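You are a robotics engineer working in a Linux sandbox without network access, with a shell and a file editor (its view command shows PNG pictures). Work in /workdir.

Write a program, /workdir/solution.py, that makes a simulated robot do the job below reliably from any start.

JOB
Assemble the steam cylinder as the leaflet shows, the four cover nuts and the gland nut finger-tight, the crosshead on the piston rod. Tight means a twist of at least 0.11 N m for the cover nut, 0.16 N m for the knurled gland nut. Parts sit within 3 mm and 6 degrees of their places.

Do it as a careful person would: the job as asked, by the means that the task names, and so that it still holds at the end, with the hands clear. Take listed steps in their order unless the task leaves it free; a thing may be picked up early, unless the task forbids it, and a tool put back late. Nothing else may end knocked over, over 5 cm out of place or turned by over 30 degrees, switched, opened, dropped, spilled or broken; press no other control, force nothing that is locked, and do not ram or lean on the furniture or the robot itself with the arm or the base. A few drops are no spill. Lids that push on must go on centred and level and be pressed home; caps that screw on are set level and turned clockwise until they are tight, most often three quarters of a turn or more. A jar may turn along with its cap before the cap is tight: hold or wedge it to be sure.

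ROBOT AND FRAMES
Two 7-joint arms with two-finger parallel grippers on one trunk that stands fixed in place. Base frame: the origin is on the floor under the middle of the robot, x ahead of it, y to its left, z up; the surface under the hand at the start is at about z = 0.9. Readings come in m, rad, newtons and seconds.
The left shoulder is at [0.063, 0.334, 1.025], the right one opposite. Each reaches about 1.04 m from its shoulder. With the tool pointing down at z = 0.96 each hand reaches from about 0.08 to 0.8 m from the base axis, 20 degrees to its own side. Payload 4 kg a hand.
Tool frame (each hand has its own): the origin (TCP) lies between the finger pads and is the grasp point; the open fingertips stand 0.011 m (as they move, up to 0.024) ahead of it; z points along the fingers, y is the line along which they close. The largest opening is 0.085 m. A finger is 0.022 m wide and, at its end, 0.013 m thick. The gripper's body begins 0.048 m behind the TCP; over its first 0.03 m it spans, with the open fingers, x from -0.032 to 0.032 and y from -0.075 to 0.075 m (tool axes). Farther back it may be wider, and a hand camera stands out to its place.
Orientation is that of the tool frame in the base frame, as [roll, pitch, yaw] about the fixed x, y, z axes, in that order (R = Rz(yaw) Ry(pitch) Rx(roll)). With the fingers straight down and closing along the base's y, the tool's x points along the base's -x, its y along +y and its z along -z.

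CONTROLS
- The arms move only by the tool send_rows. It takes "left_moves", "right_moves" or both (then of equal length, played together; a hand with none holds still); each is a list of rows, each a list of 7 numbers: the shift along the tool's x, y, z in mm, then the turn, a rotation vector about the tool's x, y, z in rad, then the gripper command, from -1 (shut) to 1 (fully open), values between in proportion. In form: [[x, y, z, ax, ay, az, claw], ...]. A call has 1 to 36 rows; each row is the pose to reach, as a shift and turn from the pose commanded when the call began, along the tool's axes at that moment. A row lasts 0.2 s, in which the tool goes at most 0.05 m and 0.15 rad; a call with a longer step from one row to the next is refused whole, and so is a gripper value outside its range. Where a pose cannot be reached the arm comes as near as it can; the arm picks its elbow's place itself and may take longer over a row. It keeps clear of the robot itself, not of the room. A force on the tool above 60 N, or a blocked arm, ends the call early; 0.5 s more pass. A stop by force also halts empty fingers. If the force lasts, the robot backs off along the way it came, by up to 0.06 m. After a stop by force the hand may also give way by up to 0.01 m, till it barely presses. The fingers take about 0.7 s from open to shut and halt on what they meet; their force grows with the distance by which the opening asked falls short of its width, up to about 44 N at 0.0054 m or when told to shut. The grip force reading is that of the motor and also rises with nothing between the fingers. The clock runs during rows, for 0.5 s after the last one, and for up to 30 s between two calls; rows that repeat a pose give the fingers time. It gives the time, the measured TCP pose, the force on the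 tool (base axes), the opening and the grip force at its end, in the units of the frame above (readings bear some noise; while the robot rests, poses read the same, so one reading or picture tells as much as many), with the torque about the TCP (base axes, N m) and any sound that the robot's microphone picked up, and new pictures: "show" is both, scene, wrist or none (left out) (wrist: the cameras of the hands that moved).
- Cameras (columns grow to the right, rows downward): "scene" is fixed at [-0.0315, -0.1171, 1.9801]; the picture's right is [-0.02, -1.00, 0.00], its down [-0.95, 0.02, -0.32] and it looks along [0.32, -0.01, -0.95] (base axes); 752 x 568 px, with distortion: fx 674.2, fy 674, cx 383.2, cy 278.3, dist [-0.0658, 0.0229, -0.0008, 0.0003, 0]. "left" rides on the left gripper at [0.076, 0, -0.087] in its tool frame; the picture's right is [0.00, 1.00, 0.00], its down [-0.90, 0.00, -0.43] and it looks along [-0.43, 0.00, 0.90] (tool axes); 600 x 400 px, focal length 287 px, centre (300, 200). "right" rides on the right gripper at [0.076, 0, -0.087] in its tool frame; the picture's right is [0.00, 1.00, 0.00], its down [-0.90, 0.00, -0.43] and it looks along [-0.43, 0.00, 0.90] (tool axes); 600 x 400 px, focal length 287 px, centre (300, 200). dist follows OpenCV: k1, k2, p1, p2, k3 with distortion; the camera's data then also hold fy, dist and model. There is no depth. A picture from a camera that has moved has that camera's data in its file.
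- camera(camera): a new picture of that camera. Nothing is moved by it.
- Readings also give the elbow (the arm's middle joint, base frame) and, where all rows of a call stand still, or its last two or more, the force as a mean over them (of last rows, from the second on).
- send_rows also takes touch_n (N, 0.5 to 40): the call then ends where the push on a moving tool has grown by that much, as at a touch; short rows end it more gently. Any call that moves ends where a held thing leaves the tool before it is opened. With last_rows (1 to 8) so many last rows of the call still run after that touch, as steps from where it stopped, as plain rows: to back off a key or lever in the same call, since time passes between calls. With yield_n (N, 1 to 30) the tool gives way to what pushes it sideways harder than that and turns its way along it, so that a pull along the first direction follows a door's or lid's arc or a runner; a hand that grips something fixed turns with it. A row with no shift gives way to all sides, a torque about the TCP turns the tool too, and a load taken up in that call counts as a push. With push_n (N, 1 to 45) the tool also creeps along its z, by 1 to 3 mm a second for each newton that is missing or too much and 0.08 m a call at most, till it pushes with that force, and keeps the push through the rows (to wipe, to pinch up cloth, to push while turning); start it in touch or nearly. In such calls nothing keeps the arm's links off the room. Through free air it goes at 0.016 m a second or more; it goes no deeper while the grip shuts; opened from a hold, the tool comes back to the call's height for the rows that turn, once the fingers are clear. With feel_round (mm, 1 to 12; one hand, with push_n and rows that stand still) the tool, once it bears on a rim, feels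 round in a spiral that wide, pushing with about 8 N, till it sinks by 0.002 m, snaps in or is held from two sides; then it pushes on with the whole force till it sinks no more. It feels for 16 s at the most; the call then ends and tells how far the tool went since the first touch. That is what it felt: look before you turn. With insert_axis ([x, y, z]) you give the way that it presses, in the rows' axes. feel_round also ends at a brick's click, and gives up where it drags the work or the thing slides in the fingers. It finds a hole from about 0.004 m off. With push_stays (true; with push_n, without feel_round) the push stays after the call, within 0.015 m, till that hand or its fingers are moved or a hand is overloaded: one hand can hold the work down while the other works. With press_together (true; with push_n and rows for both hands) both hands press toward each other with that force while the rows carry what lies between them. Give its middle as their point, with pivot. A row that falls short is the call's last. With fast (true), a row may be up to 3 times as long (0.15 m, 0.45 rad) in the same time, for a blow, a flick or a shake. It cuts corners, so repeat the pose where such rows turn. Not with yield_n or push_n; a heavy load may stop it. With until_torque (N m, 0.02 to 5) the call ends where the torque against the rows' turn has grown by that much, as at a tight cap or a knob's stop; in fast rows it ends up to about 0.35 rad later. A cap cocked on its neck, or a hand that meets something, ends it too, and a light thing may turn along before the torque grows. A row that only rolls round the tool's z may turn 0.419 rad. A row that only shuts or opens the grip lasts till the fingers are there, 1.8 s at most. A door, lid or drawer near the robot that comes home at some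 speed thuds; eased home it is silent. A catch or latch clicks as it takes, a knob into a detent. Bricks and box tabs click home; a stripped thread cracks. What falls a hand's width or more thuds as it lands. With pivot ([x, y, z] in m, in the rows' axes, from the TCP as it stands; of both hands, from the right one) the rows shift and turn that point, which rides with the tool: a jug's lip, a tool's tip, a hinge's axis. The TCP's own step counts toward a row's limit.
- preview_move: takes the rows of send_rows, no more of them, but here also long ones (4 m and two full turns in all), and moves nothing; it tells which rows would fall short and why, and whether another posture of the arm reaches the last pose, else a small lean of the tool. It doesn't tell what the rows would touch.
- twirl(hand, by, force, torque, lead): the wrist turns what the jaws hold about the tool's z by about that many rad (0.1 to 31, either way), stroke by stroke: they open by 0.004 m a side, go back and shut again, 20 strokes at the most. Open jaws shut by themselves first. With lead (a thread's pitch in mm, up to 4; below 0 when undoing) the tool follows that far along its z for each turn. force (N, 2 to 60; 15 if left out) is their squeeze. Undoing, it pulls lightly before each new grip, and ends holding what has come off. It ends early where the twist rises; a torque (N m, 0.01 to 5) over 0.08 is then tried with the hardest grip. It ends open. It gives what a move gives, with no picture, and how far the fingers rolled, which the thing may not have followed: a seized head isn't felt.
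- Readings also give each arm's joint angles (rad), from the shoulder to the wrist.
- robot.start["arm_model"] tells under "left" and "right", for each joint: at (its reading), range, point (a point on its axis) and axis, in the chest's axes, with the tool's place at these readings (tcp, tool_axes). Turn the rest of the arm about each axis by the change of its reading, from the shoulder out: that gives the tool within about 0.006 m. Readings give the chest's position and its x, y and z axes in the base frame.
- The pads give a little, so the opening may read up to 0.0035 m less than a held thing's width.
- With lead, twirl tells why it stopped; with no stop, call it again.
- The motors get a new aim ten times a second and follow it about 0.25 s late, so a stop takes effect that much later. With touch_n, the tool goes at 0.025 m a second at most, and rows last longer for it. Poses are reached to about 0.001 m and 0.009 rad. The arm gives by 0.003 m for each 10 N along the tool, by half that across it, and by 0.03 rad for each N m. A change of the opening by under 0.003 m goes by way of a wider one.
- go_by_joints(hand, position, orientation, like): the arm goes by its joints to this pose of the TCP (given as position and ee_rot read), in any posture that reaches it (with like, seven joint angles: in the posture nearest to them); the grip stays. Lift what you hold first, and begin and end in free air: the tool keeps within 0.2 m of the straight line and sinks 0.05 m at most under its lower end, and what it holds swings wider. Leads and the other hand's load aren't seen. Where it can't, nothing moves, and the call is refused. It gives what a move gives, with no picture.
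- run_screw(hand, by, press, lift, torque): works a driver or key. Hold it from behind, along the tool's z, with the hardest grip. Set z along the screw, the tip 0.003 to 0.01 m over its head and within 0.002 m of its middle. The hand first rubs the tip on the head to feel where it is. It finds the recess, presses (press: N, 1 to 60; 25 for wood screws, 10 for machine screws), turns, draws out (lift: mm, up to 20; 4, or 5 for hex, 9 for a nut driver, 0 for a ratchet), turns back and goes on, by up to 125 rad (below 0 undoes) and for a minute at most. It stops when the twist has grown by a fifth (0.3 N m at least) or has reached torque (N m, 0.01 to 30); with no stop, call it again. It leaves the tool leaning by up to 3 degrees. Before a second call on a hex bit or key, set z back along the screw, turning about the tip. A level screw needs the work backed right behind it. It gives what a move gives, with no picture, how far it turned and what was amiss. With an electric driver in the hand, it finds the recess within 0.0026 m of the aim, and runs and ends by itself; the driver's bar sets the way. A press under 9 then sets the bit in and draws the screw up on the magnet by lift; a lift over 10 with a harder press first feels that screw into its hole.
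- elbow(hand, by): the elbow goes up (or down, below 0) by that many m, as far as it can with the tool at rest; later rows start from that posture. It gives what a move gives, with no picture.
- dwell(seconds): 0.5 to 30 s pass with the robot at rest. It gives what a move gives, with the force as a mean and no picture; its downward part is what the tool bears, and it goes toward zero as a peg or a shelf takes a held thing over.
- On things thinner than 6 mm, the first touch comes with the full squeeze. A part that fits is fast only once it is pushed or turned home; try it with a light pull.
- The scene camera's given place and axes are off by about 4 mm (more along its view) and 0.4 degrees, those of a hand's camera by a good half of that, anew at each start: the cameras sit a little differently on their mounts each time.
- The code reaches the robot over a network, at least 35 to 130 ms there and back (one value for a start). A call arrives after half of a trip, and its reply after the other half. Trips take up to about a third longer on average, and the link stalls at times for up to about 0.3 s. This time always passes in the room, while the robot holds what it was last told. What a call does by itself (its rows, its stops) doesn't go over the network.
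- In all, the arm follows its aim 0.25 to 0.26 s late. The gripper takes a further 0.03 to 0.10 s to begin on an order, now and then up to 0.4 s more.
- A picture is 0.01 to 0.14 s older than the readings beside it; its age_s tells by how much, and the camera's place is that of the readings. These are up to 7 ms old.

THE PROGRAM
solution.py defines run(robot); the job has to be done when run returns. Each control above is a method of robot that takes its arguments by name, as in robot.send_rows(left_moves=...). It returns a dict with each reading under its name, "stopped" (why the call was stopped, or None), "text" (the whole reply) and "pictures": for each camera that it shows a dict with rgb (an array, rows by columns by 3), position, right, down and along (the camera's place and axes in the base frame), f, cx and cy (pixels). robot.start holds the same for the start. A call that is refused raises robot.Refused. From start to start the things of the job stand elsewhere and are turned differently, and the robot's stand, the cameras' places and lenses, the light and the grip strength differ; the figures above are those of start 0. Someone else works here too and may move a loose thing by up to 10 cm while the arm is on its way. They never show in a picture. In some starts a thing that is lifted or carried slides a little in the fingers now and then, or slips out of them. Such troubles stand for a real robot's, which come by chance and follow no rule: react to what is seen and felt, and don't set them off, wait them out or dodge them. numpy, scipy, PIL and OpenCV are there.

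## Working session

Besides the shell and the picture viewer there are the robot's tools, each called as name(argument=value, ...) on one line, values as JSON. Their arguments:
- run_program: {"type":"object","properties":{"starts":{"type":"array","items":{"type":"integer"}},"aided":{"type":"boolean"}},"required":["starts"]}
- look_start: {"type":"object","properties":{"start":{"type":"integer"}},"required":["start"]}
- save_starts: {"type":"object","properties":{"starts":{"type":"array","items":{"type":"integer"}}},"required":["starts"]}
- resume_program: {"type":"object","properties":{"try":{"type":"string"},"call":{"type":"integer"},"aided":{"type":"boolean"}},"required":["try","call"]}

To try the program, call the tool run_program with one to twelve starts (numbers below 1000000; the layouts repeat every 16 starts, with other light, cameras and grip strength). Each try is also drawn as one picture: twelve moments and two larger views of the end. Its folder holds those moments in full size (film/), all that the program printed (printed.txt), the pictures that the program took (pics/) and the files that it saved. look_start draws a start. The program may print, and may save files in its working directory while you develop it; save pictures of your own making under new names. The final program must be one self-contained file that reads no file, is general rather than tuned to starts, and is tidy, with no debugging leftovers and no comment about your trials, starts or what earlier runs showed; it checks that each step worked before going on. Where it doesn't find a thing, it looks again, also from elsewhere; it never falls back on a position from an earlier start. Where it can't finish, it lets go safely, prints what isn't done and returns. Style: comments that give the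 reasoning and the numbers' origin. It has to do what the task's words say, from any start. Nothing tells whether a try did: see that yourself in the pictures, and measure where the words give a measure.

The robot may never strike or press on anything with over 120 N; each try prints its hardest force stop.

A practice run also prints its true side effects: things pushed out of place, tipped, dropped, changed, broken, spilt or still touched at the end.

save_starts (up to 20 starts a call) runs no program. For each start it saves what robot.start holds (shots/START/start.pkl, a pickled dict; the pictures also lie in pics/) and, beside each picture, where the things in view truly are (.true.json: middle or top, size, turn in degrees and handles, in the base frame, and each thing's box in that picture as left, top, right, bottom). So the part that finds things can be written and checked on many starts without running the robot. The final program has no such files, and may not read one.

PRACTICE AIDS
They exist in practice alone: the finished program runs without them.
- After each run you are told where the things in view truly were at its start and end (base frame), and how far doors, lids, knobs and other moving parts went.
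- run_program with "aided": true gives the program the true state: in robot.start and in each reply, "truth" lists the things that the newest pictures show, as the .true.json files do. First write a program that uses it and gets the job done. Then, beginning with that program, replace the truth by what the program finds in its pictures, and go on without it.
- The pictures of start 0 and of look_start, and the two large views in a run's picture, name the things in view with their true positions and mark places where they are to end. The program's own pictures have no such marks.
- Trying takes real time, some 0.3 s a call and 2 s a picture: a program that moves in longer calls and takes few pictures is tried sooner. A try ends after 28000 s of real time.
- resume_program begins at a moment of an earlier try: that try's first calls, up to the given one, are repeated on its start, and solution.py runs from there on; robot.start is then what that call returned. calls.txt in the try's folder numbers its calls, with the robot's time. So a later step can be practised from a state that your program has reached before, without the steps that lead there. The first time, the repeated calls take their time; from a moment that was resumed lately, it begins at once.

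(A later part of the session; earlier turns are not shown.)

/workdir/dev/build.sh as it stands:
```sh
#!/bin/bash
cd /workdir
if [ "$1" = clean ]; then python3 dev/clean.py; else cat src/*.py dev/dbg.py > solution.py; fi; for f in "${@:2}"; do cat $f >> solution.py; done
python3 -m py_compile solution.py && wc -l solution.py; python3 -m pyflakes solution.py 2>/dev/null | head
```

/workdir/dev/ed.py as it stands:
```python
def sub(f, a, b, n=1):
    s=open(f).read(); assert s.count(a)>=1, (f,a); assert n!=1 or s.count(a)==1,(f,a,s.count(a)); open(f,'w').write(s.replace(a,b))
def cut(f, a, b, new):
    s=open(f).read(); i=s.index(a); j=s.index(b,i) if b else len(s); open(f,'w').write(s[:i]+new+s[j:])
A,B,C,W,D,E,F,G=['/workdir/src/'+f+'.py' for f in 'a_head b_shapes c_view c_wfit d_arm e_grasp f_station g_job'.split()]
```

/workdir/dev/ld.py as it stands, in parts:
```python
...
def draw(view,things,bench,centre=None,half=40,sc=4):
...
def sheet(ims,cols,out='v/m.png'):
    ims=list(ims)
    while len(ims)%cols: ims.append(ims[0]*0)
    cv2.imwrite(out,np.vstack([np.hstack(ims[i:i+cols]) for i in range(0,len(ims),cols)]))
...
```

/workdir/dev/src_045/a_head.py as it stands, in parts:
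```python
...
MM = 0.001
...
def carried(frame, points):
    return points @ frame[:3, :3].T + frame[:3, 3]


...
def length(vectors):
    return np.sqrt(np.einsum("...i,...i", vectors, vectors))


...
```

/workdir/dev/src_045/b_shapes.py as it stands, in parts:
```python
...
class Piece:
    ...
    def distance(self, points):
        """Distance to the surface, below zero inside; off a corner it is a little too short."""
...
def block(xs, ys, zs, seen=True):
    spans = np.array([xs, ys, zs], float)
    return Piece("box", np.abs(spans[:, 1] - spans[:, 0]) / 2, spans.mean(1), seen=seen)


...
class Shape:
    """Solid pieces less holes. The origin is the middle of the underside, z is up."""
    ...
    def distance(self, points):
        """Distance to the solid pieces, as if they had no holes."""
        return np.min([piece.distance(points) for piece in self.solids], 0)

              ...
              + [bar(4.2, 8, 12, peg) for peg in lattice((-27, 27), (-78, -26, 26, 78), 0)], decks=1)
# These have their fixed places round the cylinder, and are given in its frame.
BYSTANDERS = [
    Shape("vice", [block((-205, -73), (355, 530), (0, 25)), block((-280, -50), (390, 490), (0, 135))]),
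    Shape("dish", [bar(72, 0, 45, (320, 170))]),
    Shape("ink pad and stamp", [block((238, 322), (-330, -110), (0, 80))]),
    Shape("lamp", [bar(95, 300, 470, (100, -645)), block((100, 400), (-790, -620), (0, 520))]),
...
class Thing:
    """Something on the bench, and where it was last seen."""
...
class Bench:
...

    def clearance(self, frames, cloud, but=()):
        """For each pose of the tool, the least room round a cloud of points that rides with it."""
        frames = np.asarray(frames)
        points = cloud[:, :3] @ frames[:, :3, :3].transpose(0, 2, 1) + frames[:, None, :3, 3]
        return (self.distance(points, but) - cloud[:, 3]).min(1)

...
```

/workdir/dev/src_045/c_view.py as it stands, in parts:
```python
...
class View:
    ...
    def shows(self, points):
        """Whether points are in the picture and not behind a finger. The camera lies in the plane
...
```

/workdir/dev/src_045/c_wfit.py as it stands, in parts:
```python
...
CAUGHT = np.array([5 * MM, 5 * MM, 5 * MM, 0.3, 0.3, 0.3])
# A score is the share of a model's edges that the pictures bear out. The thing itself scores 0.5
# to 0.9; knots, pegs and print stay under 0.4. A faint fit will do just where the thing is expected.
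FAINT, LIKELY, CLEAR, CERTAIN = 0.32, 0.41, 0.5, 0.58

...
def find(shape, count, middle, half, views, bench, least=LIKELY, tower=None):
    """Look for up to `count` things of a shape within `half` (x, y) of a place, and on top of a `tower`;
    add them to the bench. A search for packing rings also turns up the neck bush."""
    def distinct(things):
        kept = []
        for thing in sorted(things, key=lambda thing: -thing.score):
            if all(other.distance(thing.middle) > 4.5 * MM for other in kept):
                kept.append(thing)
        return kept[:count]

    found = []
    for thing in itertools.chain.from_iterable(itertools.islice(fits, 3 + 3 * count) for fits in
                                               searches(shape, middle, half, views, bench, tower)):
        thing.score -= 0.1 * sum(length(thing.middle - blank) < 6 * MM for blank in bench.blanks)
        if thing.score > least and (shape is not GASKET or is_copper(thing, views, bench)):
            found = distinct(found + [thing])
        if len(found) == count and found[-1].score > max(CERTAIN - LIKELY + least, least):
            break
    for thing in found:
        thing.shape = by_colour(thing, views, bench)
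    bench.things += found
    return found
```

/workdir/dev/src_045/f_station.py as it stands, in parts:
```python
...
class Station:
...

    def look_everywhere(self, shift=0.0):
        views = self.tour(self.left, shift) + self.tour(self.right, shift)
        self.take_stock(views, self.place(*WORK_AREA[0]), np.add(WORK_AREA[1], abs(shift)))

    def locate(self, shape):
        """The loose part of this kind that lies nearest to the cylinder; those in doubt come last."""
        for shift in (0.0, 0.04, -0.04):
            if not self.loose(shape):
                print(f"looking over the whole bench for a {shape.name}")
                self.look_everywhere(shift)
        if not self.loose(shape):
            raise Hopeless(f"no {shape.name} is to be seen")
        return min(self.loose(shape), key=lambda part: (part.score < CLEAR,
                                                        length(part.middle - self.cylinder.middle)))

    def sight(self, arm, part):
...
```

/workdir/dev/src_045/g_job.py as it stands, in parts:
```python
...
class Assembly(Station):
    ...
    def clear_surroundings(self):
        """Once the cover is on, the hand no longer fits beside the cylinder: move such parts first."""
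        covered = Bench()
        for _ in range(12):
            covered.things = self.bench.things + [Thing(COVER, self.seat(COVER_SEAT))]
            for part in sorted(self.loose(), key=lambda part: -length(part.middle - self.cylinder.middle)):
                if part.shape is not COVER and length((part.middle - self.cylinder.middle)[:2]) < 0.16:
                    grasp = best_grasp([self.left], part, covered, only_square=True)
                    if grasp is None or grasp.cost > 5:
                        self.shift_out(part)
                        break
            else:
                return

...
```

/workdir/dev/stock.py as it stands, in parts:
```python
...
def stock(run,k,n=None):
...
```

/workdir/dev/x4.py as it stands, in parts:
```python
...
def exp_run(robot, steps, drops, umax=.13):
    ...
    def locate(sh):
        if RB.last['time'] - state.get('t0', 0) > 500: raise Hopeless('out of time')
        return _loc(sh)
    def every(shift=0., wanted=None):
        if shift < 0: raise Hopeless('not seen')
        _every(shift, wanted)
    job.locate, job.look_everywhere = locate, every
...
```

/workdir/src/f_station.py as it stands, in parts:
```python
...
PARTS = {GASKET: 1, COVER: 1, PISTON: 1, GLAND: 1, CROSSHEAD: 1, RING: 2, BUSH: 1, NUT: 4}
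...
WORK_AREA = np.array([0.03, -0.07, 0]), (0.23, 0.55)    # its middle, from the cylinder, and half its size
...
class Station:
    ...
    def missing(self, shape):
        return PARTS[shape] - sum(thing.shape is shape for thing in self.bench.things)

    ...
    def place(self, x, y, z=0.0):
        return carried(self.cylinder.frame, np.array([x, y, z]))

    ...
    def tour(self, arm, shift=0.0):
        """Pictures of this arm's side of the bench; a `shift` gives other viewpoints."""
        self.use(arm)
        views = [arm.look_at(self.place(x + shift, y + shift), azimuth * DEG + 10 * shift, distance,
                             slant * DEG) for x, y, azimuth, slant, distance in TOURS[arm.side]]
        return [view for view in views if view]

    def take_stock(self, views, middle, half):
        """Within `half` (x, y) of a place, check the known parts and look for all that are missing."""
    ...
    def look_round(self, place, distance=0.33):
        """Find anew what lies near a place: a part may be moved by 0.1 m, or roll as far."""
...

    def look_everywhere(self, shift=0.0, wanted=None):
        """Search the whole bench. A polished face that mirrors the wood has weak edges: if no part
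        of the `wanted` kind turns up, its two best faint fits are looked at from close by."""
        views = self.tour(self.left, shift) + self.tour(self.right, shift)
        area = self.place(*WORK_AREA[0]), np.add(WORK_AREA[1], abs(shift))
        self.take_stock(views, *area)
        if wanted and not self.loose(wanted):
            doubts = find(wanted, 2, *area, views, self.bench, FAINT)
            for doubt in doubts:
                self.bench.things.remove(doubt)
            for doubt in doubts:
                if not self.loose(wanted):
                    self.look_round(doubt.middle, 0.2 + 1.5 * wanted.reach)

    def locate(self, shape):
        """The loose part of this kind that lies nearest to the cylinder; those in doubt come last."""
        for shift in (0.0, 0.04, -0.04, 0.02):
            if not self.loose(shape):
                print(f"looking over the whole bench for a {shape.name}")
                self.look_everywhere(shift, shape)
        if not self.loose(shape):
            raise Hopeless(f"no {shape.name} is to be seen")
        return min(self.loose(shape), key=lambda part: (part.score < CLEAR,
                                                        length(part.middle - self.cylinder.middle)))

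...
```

```bash
cd /workdir && cat > /tmp/e3.py <<'EOF'
exec(open('/workdir/dev/ed.py').read())
sub(B,'''# These have their fixed places round the cylinder, and are given in its frame.
BYSTANDERS = [
''','''# These have their fixed places round the cylinder, and are given in its frame.
JOB_CARD = Shape("job card", [block((238, 322), (-56, 56), (0, 0.2))])
BYSTANDERS = [
    JOB_CARD,
''')
sub(B,'''    def clearance(self, frames''','''    def doubt(self, place):
        """How much less a fit's score counts at a place. The job card's bold print scores up to 0.5
        as a nut on its side, and a place that has proved empty will do so again."""
        printed = any(thing.shape is JOB_CARD and thing.distance(place) < 0.012 for thing in self.things)
        return 0.17 * printed + 0.1 * sum(length(place - blank) < 6 * MM for blank in self.blanks)

    def clearance(self, frames''')
sub(W,'''        thing.score -= 0.1 * sum(length(thing.middle - blank) < 6 * MM for blank in bench.blanks)
''','''        thing.score -= bench.doubt(thing.middle)
''')
sub(W,'''# A score is the share of a model's edges that the pictures bear out. The thing itself scores 0.5
# to 0.9; knots, pegs and print stay under 0.4. A faint fit will do just where the thing is expected.
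''','''# A score is the share of a model's edges that the pictures bear out. The thing itself mostly scores
# 0.5 to 0.9; knots and pegs stay under 0.4. A faint fit will do just where the thing is expected.
''')
cut(F,'''    def look_everywhere(self''','''    def locate(self''','''    def look_everywhere(self, shift=0.0):
        """Search the whole bench. A polished face that mirrors the wood has weak edges, so for
        a part that is still missing the two best faint fits are looked at from close by."""
        views = self.tour(self.left, shift) + self.tour(self.right, shift)
        area = self.place(*WORK_AREA[0]), np.add(WORK_AREA[1], abs(shift))
        self.take_stock(views, *area)
        for shape in PARTS:
            faint = find(shape, 2, *area, views, self.bench, FAINT) if self.missing(shape) > 0 else []
            for part in faint:
                self.bench.things.remove(part)
            for part in faint:
                if self.missing(shape) > 0:
                    self.look_round(part.middle, 0.2 + 1.5 * shape.reach)

''')
sub(F,'self.look_everywhere(shift, shape)','self.look_everywhere(shift)')
sub(G,'''        """Once the cover is on, the hand no longer fits beside the cylinder: move such parts first."""
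''','''        """Once the cover is on, the hand no longer fits beside the cylinder: find and move such parts first."""
        if not self.tries and any(self.missing(shape) > 0 for shape in PARTS):
            self.look_everywhere(0.04)
''')
sub(G,'''"""Once the cover is on, the hand no longer fits beside the cylinder: find and move such parts first."""''','''"""With the cover on, the hand no longer fits beside the cylinder: find and move such parts first."""''')
sub('/workdir/dev/x4.py','def every(shift=0., wanted=None):','def every(shift=0.):'); sub('/workdir/dev/x4.py','_every(shift, wanted)','_every(shift)')
EOF
python3 /tmp/e3.py; dev/build.sh clean
cat > /tmp/t3.py <<'EOF'
exec(open('/workdir/dev/stock.py').read())
ims=[]
for run,k in (('046_start322',60),('046_start322',66),('044_start253',83)):
    j,V,args=stock(run,k); b=j.bench
    card=Thing(JOB_CARD,j.cylinder.frame)
    for v in sorted(V,key=lambda v:-v.shows(carried(card.frame,JOB_CARD.skin)).mean())[:2]:
        ims.append(cv2.resize(draw(v,[card],b,card.middle,90,3),(400,400)))
sheet(ims,3)
EOF
python3 /tmp/t3.py
```

```text
unused: ['run']
attrs never read: set()
2088 lines; >110: 0 >100: 160
2087 solution.py
```

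View /workdir/v/m.png

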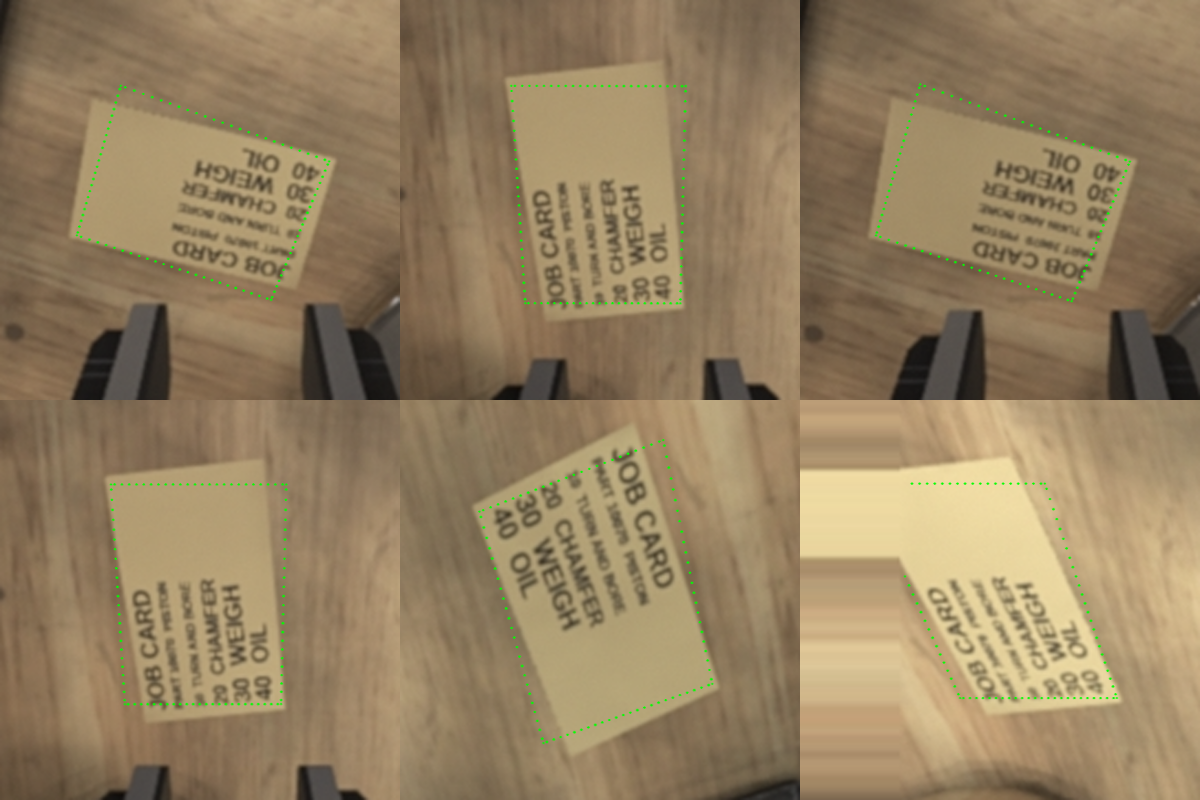

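```bash
cd /workdir && grep -n "JOB_CARD" -r src/ && grep -n "238, 322" -r src/ && ls dev | head -80
```

```text
src/b_shapes.py:151:JOB_CARD = Shape("job card", [block((238, 322), (-56, 56), (0, 0.2))])
src/b_shapes.py:153:    JOB_CARD,
src/b_shapes.py:279:        printed = any(thing.shape is JOB_CARD and thing.distance(place) < 0.012 for thing in self.things)
src/b_shapes.py:151:JOB_CARD = Shape("job card", [block((238, 322), (-56, 56), (0, 0.2))])
src/b_shapes.py:156:    Shape("ink pad and stamp", [block((238, 322), (-330, -110), (0, 80))]),
build.sh
cal.py
clean.py
collect.py
crops.py
dbg.py
e1.py
e2.py
e3.py
e4.py
e5.py
e6.py
e7.py
e8.py
ed.py
fake.py
last.sh
ld.py
lg.py
lib0.py
lib1.py
lib2.py
meas.py
mont.py
p.py
par.sh
rawrun.py
sol_030.py
sol_045.py
src_021
src_023
src_026
src_036
src_044
src_045
stock.py
t_all.py
t_big.py
t_cal.py
t_cal2.py
t_cant.py
t_col.py
t_col2.py
t_crop.py
t_cyl.py
t_dim.py
t_drag.py
t_end.py
t_grasp.py
t_grasp2.py
t_hand.py
t_inhand.py
t_leaf.py
t_leaf2.py
t_list.py
t_or.py
t_pics.py
t_plan.py
t_rand.py
t_replay.py
t_roll.py
t_small.py
t_spot.py
t_why.py
tw.sh
x1.py
x2.py
x3.py
x4.py
x5.py
x6.py
```

```bash
cd /workdir && diff -u dev/sol_045.py solution.py
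```

```text
--- dev/sol_045.py	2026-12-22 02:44:10.668236519 +0000
+++ solution.py	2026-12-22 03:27:27.631243114 +0000
@@ -255,7 +255,9 @@
 BOARD = Shape("peg board", [block((-55, 55), (-115, 115), (0, 8))]
               + [bar(4.2, 8, 12, peg) for peg in lattice((-27, 27), (-78, -26, 26, 78), 0)], decks=1)
 # These have their fixed places round the cylinder, and are given in its frame.
+JOB_CARD = Shape("job card", [block((238, 322), (-56, 56), (0, 0.2))])
 BYSTANDERS = [
+    JOB_CARD,
     Shape("vice", [block((-205, -73), (355, 530), (0, 25)), block((-280, -50), (390, 490), (0, 135))]),
     Shape("dish", [bar(72, 0, 45, (320, 170))]),
     Shape("ink pad and stamp", [block((238, 322), (-330, -110), (0, 80))]),
@@ -378,6 +380,12 @@
         places = self.ground(middle + lattice(spread(half[0], step), spread(half[1], step), 0))
         return places[self.distance(places + 5 * MM * Z, near=4 * MM) > 3.5 * MM]
 
+    def doubt(self, place):
+        """How much less a fit's score counts at a place. The job card's bold print scores up to 0.5
+        as a nut on its side, and a place that has proved empty will do so again."""
+        printed = any(thing.shape is JOB_CARD and thing.distance(place) < 0.012 for thing in self.things)
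+        return 0.17 * printed + 0.1 * sum(length(place - blank) < 6 * MM for blank in self.blanks)
+
     def clearance(self, frames, cloud, but=()):
         """For each pose of the tool, the least room round a cloud of points that rides with it."""
         frames = np.asarray(frames)
@@ -595,8 +603,8 @@
 RESTING = np.array([5 * MM, 5 * MM, 0.1 * MM, 0.001, 0.001, 0.3])
 LEANING = np.array([5 * MM, 5 * MM, 2 * MM, 0.3, 0.3, 0.3])
 CAUGHT = np.array([5 * MM, 5 * MM, 5 * MM, 0.3, 0.3, 0.3])
-# A score is the share of a model's edges that the pictures bear out. The thing itself scores 0.5
-# to 0.9; knots, pegs and print stay under 0.4. A faint fit will do just where the thing is expected.
+# A score is the share of a model's edges that the pictures bear out. The thing itself mostly scores
+# 0.5 to 0.9; knots and pegs stay under 0.4. A faint fit will do just where the thing is expected.
 FAINT, LIKELY, CLEAR, CERTAIN = 0.32, 0.41, 0.5, 0.58
 
 
@@ -816,7 +824,7 @@
     found = []
     for thing in itertools.chain.from_iterable(itertools.islice(fits, 3 + 3 * count) for fits in
                                                searches(shape, middle, half, views, bench, tower)):
-        thing.score -= 0.1 * sum(length(thing.middle - blank) < 6 * MM for blank in bench.blanks)
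+        thing.score -= bench.doubt(thing.middle)
         if thing.score > least and (shape is not GASKET or is_copper(thing, views, bench)):
             found = distinct(found + [thing])
         if len(found) == count and found[-1].score > max(CERTAIN - LIKELY + least, least):
@@ -1140,8 +1148,7 @@
     def look_at(self, target, azimuth, distance, slant):
         """A picture of the target from about the view asked for, or None if there is none to be had."""
         for frame in self.viewpoints(target, azimuth, distance, slant):
-            # The piston, 145 mm high, may not have been found yet.
-            if (frame[2, 3] > self.bench.height + 0.17
+            if (frame[2, 3] - fingertip(self.opening) > self.bench.headroom
                     and self.bench.clearance([frame], self.cloud())[0] > 0.012 and self.travel(frame)):
                 return self.look()
         return None
@@ -1486,23 +1493,33 @@
                             and all(thing.shape is not STAND for thing in self.bench.things)):
                         self.bench.things.append(Thing(STAND, under))
 
-    def look_round(self, place):
+    def look_round(self, place, distance=0.33):
         """Find anew what lies near a place: a part may be moved by 0.1 m, or roll as far."""
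         arm = self.use(self.left if place[1] > -0.1 else self.right)
         doubted = [part for part in self.loose() if length(part.middle - place) < 0.005]
         place = place * (1, 1, 0) + self.bench.height * Z
-        views = [arm.look_at(place, azimuth, 0.33, 20 * DEG) for azimuth in np.arange(4) * np.pi / 2]
+        views = [arm.look_at(place, azimuth, distance, 20 * DEG) for azimuth in np.arange(4) * np.pi / 2]
         for part in doubted:
             self.bench.things.remove(part)
         self.take_stock([view for view in views if view], place, (0.14, 0.14))
 
     def look_everywhere(self, shift=0.0):
+        """Search the whole bench. A polished face that mirrors the wood has weak edges, so for
+        a part that is still missing the two best faint fits are looked at from close by."""
         views = self.tour(self.left, shift) + self.tour(self.right, shift)
-        self.take_stock(views, self.place(*WORK_AREA[0]), np.add(WORK_AREA[1], abs(shift)))
+        area = self.place(*WORK_AREA[0]), np.add(WORK_AREA[1], abs(shift))
+        self.take_stock(views, *area)
+        for shape in PARTS:
+            faint = find(shape, 2, *area, views, self.bench, FAINT) if self.missing(shape) > 0 else []
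+            for part in faint:
+                self.bench.things.remove(part)
+            for part in faint:
+                if self.missing(shape) > 0:
+                    self.look_round(part.middle, 0.2 + 1.5 * shape.reach)
 
     def locate(self, shape):
         """The loose part of this kind that lies nearest to the cylinder; those in doubt come last."""
-        for shift in (0.0, 0.04, -0.04):
+        for shift in (0.0, 0.04, -0.04, 0.02):
             if not self.loose(shape):
                 print(f"looking over the whole bench for a {shape.name}")
                 self.look_everywhere(shift)
@@ -2011,7 +2028,9 @@
         self.confirm(self.let_go(seat, 0.05))
 
     def clear_surroundings(self):
-        """Once the cover is on, the hand no longer fits beside the cylinder: move such parts first."""
+        """With the cover on, the hand no longer fits beside the cylinder: find and move such parts first."""
+        if not self.tries and any(self.missing(shape) > 0 for shape in PARTS):
+            self.look_everywhere(0.04)
         covered = Bench()
         for _ in range(12):
             covered.things = self.bench.things + [Thing(COVER, self.seat(COVER_SEAT))]
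```

```bash
cd /workdir && sed -i 's/block((238, 322), (-56, 56), (0, 0.2))/block((238, 322), (-68, 68), (0, 0.2))/' src/b_shapes.py && dev/build.sh clean && rm -rf dev/src_047 && cp -r src dev/src_047 && cp solution.py dev/sol_047.py && wc -l solution.py && python3 -c "import ast;ast.parse(open('solution.py').read())" && sed -n 1,420p solution.py
```

```text
unused: ['run']
attrs never read: set()
2088 lines; >110: 0 >100: 160
2087 solution.py
2087 solution.py
"""Assemble the steam cylinder in the order of its leaflet.

Gasket, piston, back cover, four cover nuts, neck bush, two packing rings, gland nut, crosshead.

Everything is found with the hand cameras, by fitting the edges of a model of each thing to the
pictures. The left hand does the fitting; the right hand passes it what lies beyond its reach.
Units are m, rad, N and N m, save in the models, which are written in mm. A pose is a 4 x 4 matrix.
"""
import functools
import itertools

import cv2
import numpy as np
from scipy.optimize import least_squares
from scipy.spatial.transform import Rotation

MM = 0.001
DEG = np.pi / 180
X, Y, Z = np.eye(3)
FINGERS_DOWN = np.diag([-1.0, 1.0, -1.0])
BENCH_HEIGHT = 0.9      # from the brief; the cameras are calibrated against it


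class Trouble(Exception):
    """A step did not work out; the message says what was seen or felt. `place` is where
    things may no longer lie as believed."""

    def __init__(self, message, place=None):
        super().__init__(message)
        self.place = place


class Hopeless(Exception):
    """Trying again would not help."""


# ---------------------------------------------------------------------------------- geometry

def turn(vector):
    return cv2.Rodrigues(np.asarray(vector, float))[0]


def turn_between(before, after):
    """The rotation vector, in the axes of `before`, that takes one pose to the other."""
    return Rotation.from_matrix(before[:3, :3].T @ after[:3, :3]).as_rotvec()


def pose(position=(0, 0, 0), rotation=np.eye(3)):
    matrix = np.eye(4)
    matrix[:3, :3], matrix[:3, 3] = rotation, position
    return matrix


def spun(angle):
    return pose(rotation=turn(angle * Z))


def shifted(frame, shift):
    return pose(frame[:3, 3] + shift, frame[:3, :3])


def backed(frame, distance):
    """The tool's pose, drawn back along its fingers."""
    return frame @ pose(-distance * Z)


def carried(frame, points):
    return points @ frame[:3, :3].T + frame[:3, 3]


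def within(frame, points):
    return (points - frame[:3, 3]) @ frame[:3, :3]


def length(vectors):
    return np.sqrt(np.einsum("...i,...i", vectors, vectors))


def unit(vectors):
    return vectors / np.maximum(length(vectors), 1e-12)[..., None]


def heading(angle):
    return np.stack([np.cos(angle), np.sin(angle), np.zeros_like(angle)], -1)


def lean_of(frame):
    """The angle between a frame's z and straight up."""
    return np.arccos(np.clip(frame[2, 2], -1, 1))


def pointed(frame, direction):
    """The frame, turned by the shortest way until its z lies along `direction`."""
    axis = np.cross(frame[:3, 2], direction)
    angle = np.arctan2(length(axis), frame[:3, 2] @ direction)
    return pose(frame[:3, 3], turn(unit(axis) * angle) @ frame[:3, :3])


def lattice(xs, ys, zs):
    return np.stack(np.meshgrid(xs, ys, zs, indexing="ij"), -1).reshape(-1, 3)


def spread(half, step):
    """Evenly spaced values from -half to half, at most `step` apart."""
    return np.linspace(-half, half, int(np.ceil(2 * half / step - 1e-6)) + 1)


# ------------------------------------------------------------------------------------ models

class Piece:
    """A box, a round bar or a hexagon bar along its own z. Sizes are given in mm."""

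    def __init__(self, kind, half, centre, rotation=np.eye(3), seen=True):
        self.kind, self.seen = kind, seen   # unseen: an obstacle, but its edges are not fitted
        self.half = np.array(half) * MM
        self.frame = pose(np.array(centre) * MM, rotation)
        self.edges = [self._placed(*edge) for edge in self._edges()] if seen else []

    def distance(self, points):
        """Distance to the surface, below zero inside; off a corner it is a little too short."""
        points = np.abs(within(self.frame, points))
        x, y, z = points[..., 0], points[..., 1], points[..., 2]
        if self.kind == "box":
            across = np.maximum(x - self.half[0], y - self.half[1])
        elif self.kind == "round":
            across = np.sqrt(x * x + y * y) - self.half[0]
        else:
            across = np.maximum(x, 0.5 * x + 0.866 * y) - self.half[0]
        return np.maximum(across, z - self.half[2])

    def _placed(self, points, tangents):
        return carried(self.frame, points), tangents @ self.frame[:3, :3].T

    @staticmethod
    def _line(a, b):
        count = int(np.clip(length(b - a) / (3 * MM), 1, 24))
        along = (np.arange(count)[:, None] + 0.5) / count
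        return a + (b - a) * along, np.tile(unit(b - a), (count, 1))

    def _edges(self):
        hx, hy, hz = self.half
        if self.kind == "round":
            count = int(np.clip(hx / MM * 2.5, 16, 56))
            angles = np.arange(count) * 2 * np.pi / count
            return [(hx * heading(angles) + z * Z, heading(angles + np.pi / 2)) for z in (-hz, hz)]
        if self.kind == "box":
            corners = np.array([[hx, hy, 0], [-hx, hy, 0], [-hx, -hy, 0], [hx, -hy, 0]])
        else:
            corners = hx / 0.866 * heading(np.arange(30, 390, 60) * DEG)
        rims = [self._line(a + z * Z, b + z * Z)
                for a, b in zip(corners, np.roll(corners, 1, 0)) for z in (-hz, hz)]
        return rims + [self._line(a - hz * Z, a + hz * Z) for a in corners]

    def flanks(self, eye):
        """The two lines along a round bar at which it ends, seen from `eye`."""
        eye = within(self.frame, eye)
        radius, _, hz = self.half
        if self.kind != "round" or not self.seen or hz < 2 * MM or length(eye[:2]) <= radius:
            return []
        angles = np.arctan2(eye[1], eye[0]) + np.array([-1, 1]) * np.arccos(radius / length(eye[:2]))
        return [self._placed(*self._line(a - hz * Z, a + hz * Z)) for a in radius * heading(angles)]


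def bar(radius, bottom, top, at=(0, 0), kind="round", seen=True):
    return Piece(kind, (radius, radius, (top - bottom) / 2), (*at[:2], (top + bottom) / 2), seen=seen)


def block(xs, ys, zs, seen=True):
    spans = np.array([xs, ys, zs], float)
    return Piece("box", np.abs(spans[:, 1] - spans[:, 0]) / 2, spans.mean(1), seen=seen)


def skin(piece, step):
    """Points spread over the surface of a piece."""
    points = lattice(*[spread(h, step) for h in piece.half])
    points = points[(np.abs(points) > piece.half - 1e-9).any(1)]
    if piece.kind != "box":
        points[:, :2] *= (piece.half[0] / np.maximum(length(points[:, :2]), piece.half[0]))[:, None]
    return carried(piece.frame, points)


class Shape:
    """Solid pieces less holes. The origin is the middle of the underside, z is up."""

    # Steps along a line of sight, close at first so as not to skip the 2 mm gasket.
    SIGHT = np.r_[0.8, 1.6, 3, 5, 7.5, 10, 14, 19, 25, 32, 40:150:10] * MM

    def __init__(self, name, solids, holes=(), decks=0, period=0, tilts=(), flips=False):
        self.name, self.solids, self.holes = name, solids, holes
        self.flips = flips                  # it can stand on its head, and then looks different
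        self.period = period * DEG          # the turn after which it looks the same; 0 if round
        self.tilts = np.array(tilts) * DEG  # how it may lean on an edge or lie on its side
        self.decks = solids[:decks]         # the first so many pieces are flat enough to lie on
        self.skin = np.vstack([skin(piece, max(4 * MM, piece.half.max() / 5)) for piece in solids])
        corners = np.vstack([carried(piece.frame, lattice(*[(-h, h) for h in piece.half]))
                             for piece in solids])
        self.height = corners[:, 2].max()
        self.middle = (corners.min(0) + corners.max(0)) / 2
        self.half = corners.max(0) - self.middle
        self.reach = length(corners - self.middle).max()
        # Let go at a lean up to two thirds of that at which it would topple, it comes to stand.
        self.rights = 0.65 * np.arctan2(solids[0].half[0], self.middle[2])
        self._outlines = {}

    def distance(self, points):
        """Distance to the solid pieces, as if they had no holes."""
        return np.min([piece.distance(points) for piece in self.solids], 0)

    def outline(self, eye):
        """Points on the edges that can be seen from `eye`, and the edges' directions there."""
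        edges = [edge for piece in self.solids for edge in piece.edges + piece.flanks(eye)]
        edges += [edge for hole in self.holes for edge in hole.edges]
        points, tangents = (np.vstack(column) for column in zip(*edges))
        sight = points + unit(eye - points) * self.SIGHT[self.SIGHT < 2 * self.reach, None, None]
        # A hole is made 0.5 mm wider, so that it leaves no skin where it ends flush with a face.
        gaps = np.max([self.distance(sight)] + [0.5 * MM - hole.distance(sight) for hole in self.holes], 0)
        clear = gaps.min(0) > -0.25 * MM
        return points[clear], tangents[clear]

    def rough_outline(self, direction):
        """Forty points of the outline from about that direction, remembered, for searching."""
        key = tuple(np.round(direction * 5).astype(int))
        if key not in self._outlines:
            points, tangents = self.outline(self.middle + 0.3 * unit(np.array(key, float)))
            keep = np.linspace(0, len(points) - 1, 40).astype(int)
            self._outlines[key] = np.stack([points[keep] - self.middle, tangents[keep]])
        return self._outlines[key]

    def depth(self, rotations):
        """How far the middle is above the lowest point, for each way of being turned."""
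        return -((self.skin - self.middle) @ np.asarray(rotations)[..., 2, :].T).min(0)


# All sizes were measured on the things themselves, in calibrated pictures and with the fingers.
STUDS = 50 * heading(np.array([45, 135, 225, 315]) * DEG)      # mm from the cylinder's axis
SHEET_SLOPE = 62 * DEG
CYLINDER = Shape(
    "cylinder",
    [bar(62, 88, 100), block((-75, 75), (-75, 75), (0, 10)), block((-74, -68), (-35, 35), (22, 85)),
     bar(43, 10, 88, seen=False), bar(62, 10, 22, seen=False),
     block((-68, -30), (-30, 30), (26, 81), seen=False)]
    + [bar(4.6, 100, 127, stud) for stud in STUDS]
    + [Piece("box", (24, 9, 9), (*corner * 78, 19), turn(45 * DEG * Z), seen=False)    # two clamps
       for corner in heading(np.array([45, 225]) * DEG)[:, :2]]
    + [bar(9, 10, 37, corner * 73, seen=False) for corner in heading(np.array([45, 225]) * DEG)],
    [bar(30.2, 22, 98), bar(32.2, 98, 100)], decks=2)
LEAFLET = Shape(
    "leaflet",
    [Piece("box", (148.5, 210, 1), (71, 0, 133), turn(-SHEET_SLOPE * Y)),       # an A3 sheet on an easel
     block((2, 192), (-210, 210), (0, 2)),
     Piece("box", (125, 205, 18), (97, 0, 135), turn(-SHEET_SLOPE * Y), seen=False),
     block((12, 190), (-205, 205), (0, 18), seen=False),
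     block((40, 190), (-205, 205), (0, 60), seen=False),
     block((135, 190), (-105, 105), (0, 250), seen=False)])
BOARD = Shape("peg board", [block((-55, 55), (-115, 115), (0, 8))]
              + [bar(4.2, 8, 12, peg) for peg in lattice((-27, 27), (-78, -26, 26, 78), 0)], decks=1)
# These have their fixed places round the cylinder, and are given in its frame.
JOB_CARD = Shape("job card", [block((238, 322), (-68, 68), (0, 0.2))])
BYSTANDERS = [
    JOB_CARD,
    Shape("vice", [block((-205, -73), (355, 530), (0, 25)), block((-280, -50), (390, 490), (0, 135))]),
    Shape("dish", [bar(72, 0, 45, (320, 170))]),
    Shape("ink pad and stamp", [block((238, 322), (-330, -110), (0, 80))]),
    Shape("lamp", [bar(95, 300, 470, (100, -645)), block((100, 400), (-790, -620), (0, 520))]),
    Shape("wall with its tools", [block((390, 490), (-600, 500), (0, 700))])]
# The gasket lies on two rails, 68 mm long, and may be up to 14 mm off their middle.
STAND = Shape("gasket stand", [block((-48, 48), (-56, 56), (0, 4))]
              + [block((-48, 48), (side * 44, side * 56), (0, 14)) for side in (-1, 1)], decks=1)
GASKET = Shape("gasket", [bar(62, 0, 2)], [bar(31.3, 0, 2)] + [bar(5.8, 0, 2, stud) for stud in STUDS],
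               period=90, tilts=(8, 20))
PISTON = Shape("piston", [bar(30, 0, 23.3), bar(7, 23.3, 141), bar(5, 141, 145, seen=False)],
               tilts=(10, 101.6))
COVER = Shape("back cover", [bar(61.8, 3, 15), bar(17, 15, 44.2), bar(29, 0, 3, seen=False)],
              [bar(12.2, 19, 44.2)] + [bar(5.8, 3, 15, stud) for stud in STUDS],
              decks=1, period=90, tilts=(7, 20))
LEANS = (20, 35, 50, 65, 90)
NUT = Shape("cover nut", [bar(8.3, 0, 7.5, kind="hexagon")], [bar(5.2, 0, 7.5)], period=60, tilts=LEANS)
BUSH = Shape("neck bush", [bar(11.8, 0, 8.3)], [bar(7.8, 0, 8.3)], tilts=LEANS)
RING = Shape("packing ring", [bar(11.8, 0, 7.3)], [bar(7.6, 0, 7.3)], tilts=LEANS)
GLAND = Shape("gland nut", [bar(22.3, 0, 14.6)], [bar(7.6, 10, 14.6), bar(17.2, 0, 10)],
              tilts=(15, 30, 90, 150, 165), flips=True)
CROSSHEAD = Shape(
    "crosshead",
    [bar(12.8, 0, 17), block((-17.3, 17.3), (-11, 11), (17, 50))]
    + [block((side * 17.3, side * 21.8), (-12.6, 12.6), (14.5, 53.7)) for side in (-1, 1)],
    [bar(7.2, 0, 16), Piece("round", (4, 4, 11), (0, 0, 35), turn(90 * DEG * X))],
    period=180, tilts=(20, 45, 60, 75, 90), flips=True)


def fingertip(opening):
    """How far the fingertips stand ahead of the TCP: they swing on links 57 mm long, from 24.4 mm
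    at an opening of 11 mm back to 11 mm when open (measured by touching the bench)."""
    return (24.4 - 57.15 + np.sqrt(57.15 ** 2 - (opening / MM / 2 - 5.5) ** 2)) * MM


TIP_HALF, TIP_THICK = 11, 7.3      # mm; the thickness was measured by touching the bench aslant


def finger_pieces(opening):
    """The fingers with their knuckles and links, in the tool frame; the pads and their backs come first."""
    half, tip, fingers, links = opening / MM / 2, fingertip(opening) / MM, [], []
    for side in (-1, 1):
        link = np.array([0, side * (half + 8), tip - 45]), np.array([0, side * 13, -77])
        slant = pointed(pose(), unit(link[0] - link[1]))[:3, :3]
        fingers += [block((-TIP_HALF, TIP_HALF), (side * half, side * (half + TIP_THICK)), (tip - 5, tip)),
                    block((-TIP_HALF, TIP_HALF), (side * half, side * (half + 13)), (tip - 40, tip - 5))]
        links += [block((-14, 14), (side * (half + 2), side * (half + 32)), (tip - 58, tip - 41)),
                  Piece("box", (20, 6, 34), np.mean(link, 0), slant),
                  block((-14, 14), (side * 56, side * 76), (-92, -33))]
    return fingers + links


# The gripper's body widens toward the wrist; then come a box on its back and the two cameras.
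HAND = [block((-25, 25), (-25, 25), (-62, -48)), block((-32, 32), (-38, 38), (-78, -62)), bar(38, -250, -78),
        bar(46, -350, -250), block((-52, -28), (-20, 20), (-118, -83)),
        block((61, 96), (-16, 16), (-110, -84)), block((30, 72), (-46, 46), (-163, -136))]


@functools.lru_cache(16)
def hand_points(opening, shut=None):
    """Points on the hand, and on its fingers when `shut`, as rows of x, y, z and the room to leave.
    That grows from nothing at the tips, which must come close, by 2 mm for each 100 mm behind them."""
    pieces = finger_pieces(opening)
    fingers = pieces[:4] + (finger_pieces(shut)[:4] if shut is not None else [])
    points = np.vstack([skin(piece, 7.5 * MM) for piece in fingers]
                       + [skin(piece, max(12 * MM, piece.half.max() / 4)) for piece in pieces[4:] + HAND])
    return np.c_[points, 0.02 * (fingertip(opening) - points[:, 2])]


class Thing:
    """Something on the bench, and where it was last seen."""

    def __init__(self, shape, frame, score=1.0):
        self.shape, self.frame, self.score = shape, frame, score
        self.shown = 0.0        # how well the pictures showed it: their pixels to the square mm

    @property
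    def middle(self):
        return carried(self.frame, self.shape.middle)

    def distance(self, points):
        return self.shape.distance(within(self.frame, points))


class Bench:
    """The bench top and the things known to stand on it."""

    def __init__(self):
        self.height = BENCH_HEIGHT
        self.things = []
        self.blanks = []        # where a part seemed to lie, but was not there when the hand came
        self.mishaps = []       # tool poses at which a grasp has failed
        # Loose things may have been moved: the hands cross the bench above the tallest of them.
        self.headroom = self.height + PISTON.height + 0.015

    def distance(self, points, but=(), near=0.02):
        """Distance from each point to the nearest thing; exact up to `near`."""
        gaps = points[..., 2] - self.height
        rows = np.ascontiguousarray(points.reshape(-1, 3).T)
        low, high = rows.min(1, initial=np.inf), rows.max(1, initial=-np.inf)
        for thing in self.things:
            middle, half = thing.middle, np.abs(thing.frame[:3, :3]) @ thing.shape.half + near
            if thing not in but and (low < middle + half).all() and (high > middle - half).all():
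                close = (np.abs(rows - middle[:, None]) < half[:, None]).all(0).reshape(gaps.shape)
                gaps[close] = np.minimum(gaps[close], thing.distance(points[close]))
        return gaps

    def ground(self, places, but=()):
        """The places, each put on the bench or on the highest flat face above it."""
        places = places * (1, 1, 0) + self.height * Z
        for thing in self.things:
            for deck in thing.shape.decks if thing not in but else ():
                middle = carried(thing.frame, deck.frame[:3, 3])
                over = deck.distance(within(thing.frame, places * (1, 1, 0) + middle * Z)) < 0
                places[over, 2] = np.maximum(places[over, 2], middle[2] + deck.half[2])
        return places

    def vacant(self, middle, half, step):
        """Places `step` apart, within `half` (x, y) of the middle, on which something could lie."""
        places = self.ground(middle + lattice(spread(half[0], step), spread(half[1], step), 0))
        return places[self.distance(places + 5 * MM * Z, near=4 * MM) > 3.5 * MM]

    def doubt(self, place):
        """How much less a fit's score counts at a place. The job card's bold print scores up to 0.5
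        as a nut on its side, and a place that has proved empty will do so again."""
        printed = any(thing.shape is JOB_CARD and thing.distance(place) < 0.012 for thing in self.things)
        return 0.17 * printed + 0.1 * sum(length(place - blank) < 6 * MM for blank in self.blanks)

    def clearance(self, frames, cloud, but=()):
        """For each pose of the tool, the least room round a cloud of points that rides with it."""
        frames = np.asarray(frames)
        points = cloud[:, :3] @ frames[:, :3, :3].transpose(0, 2, 1) + frames[:, None, :3, 3]
        return (self.distance(points, but) - cloud[:, 3]).min(1)

    def hides(self, points, eye, but=(), spare=0.0):
        """Whether something stands on the line from each point to the eye, or within `spare` rad of it."""
        ways, hidden = unit(eye - points), np.zeros(len(points), bool)
        for thing in self.things:
            if thing not in but and thing.shape.height > 0.011:
                nearest = np.maximum(((thing.middle - points) * ways).sum(1), 0)[:, None]
                close = ~hidden & (length(points + ways * nearest - thing.middle) < thing.shape.reach)
                if close.any():
                    steps = nearest[close] + spread(thing.shape.reach, thing.shape.reach / 9)
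                    steps = np.maximum(steps, 0.012)        # what it rests on does not hide it
                    sight = points[close, None] + ways[close, None] * steps[..., None]
                    hidden[close] = (thing.distance(sight) < spare * steps).any(1)
        return hidden


# ---------------------------------------------------------------------------------- pictures

EDGE_BINS = 8       # directions into which edges are sorted


def given_pose(picture):
    axes = np.stack([picture["right"], picture["down"], picture["along"]], 1)
    return pose(picture["position"], Rotation.from_matrix(axes).as_matrix())


class Lens:
```

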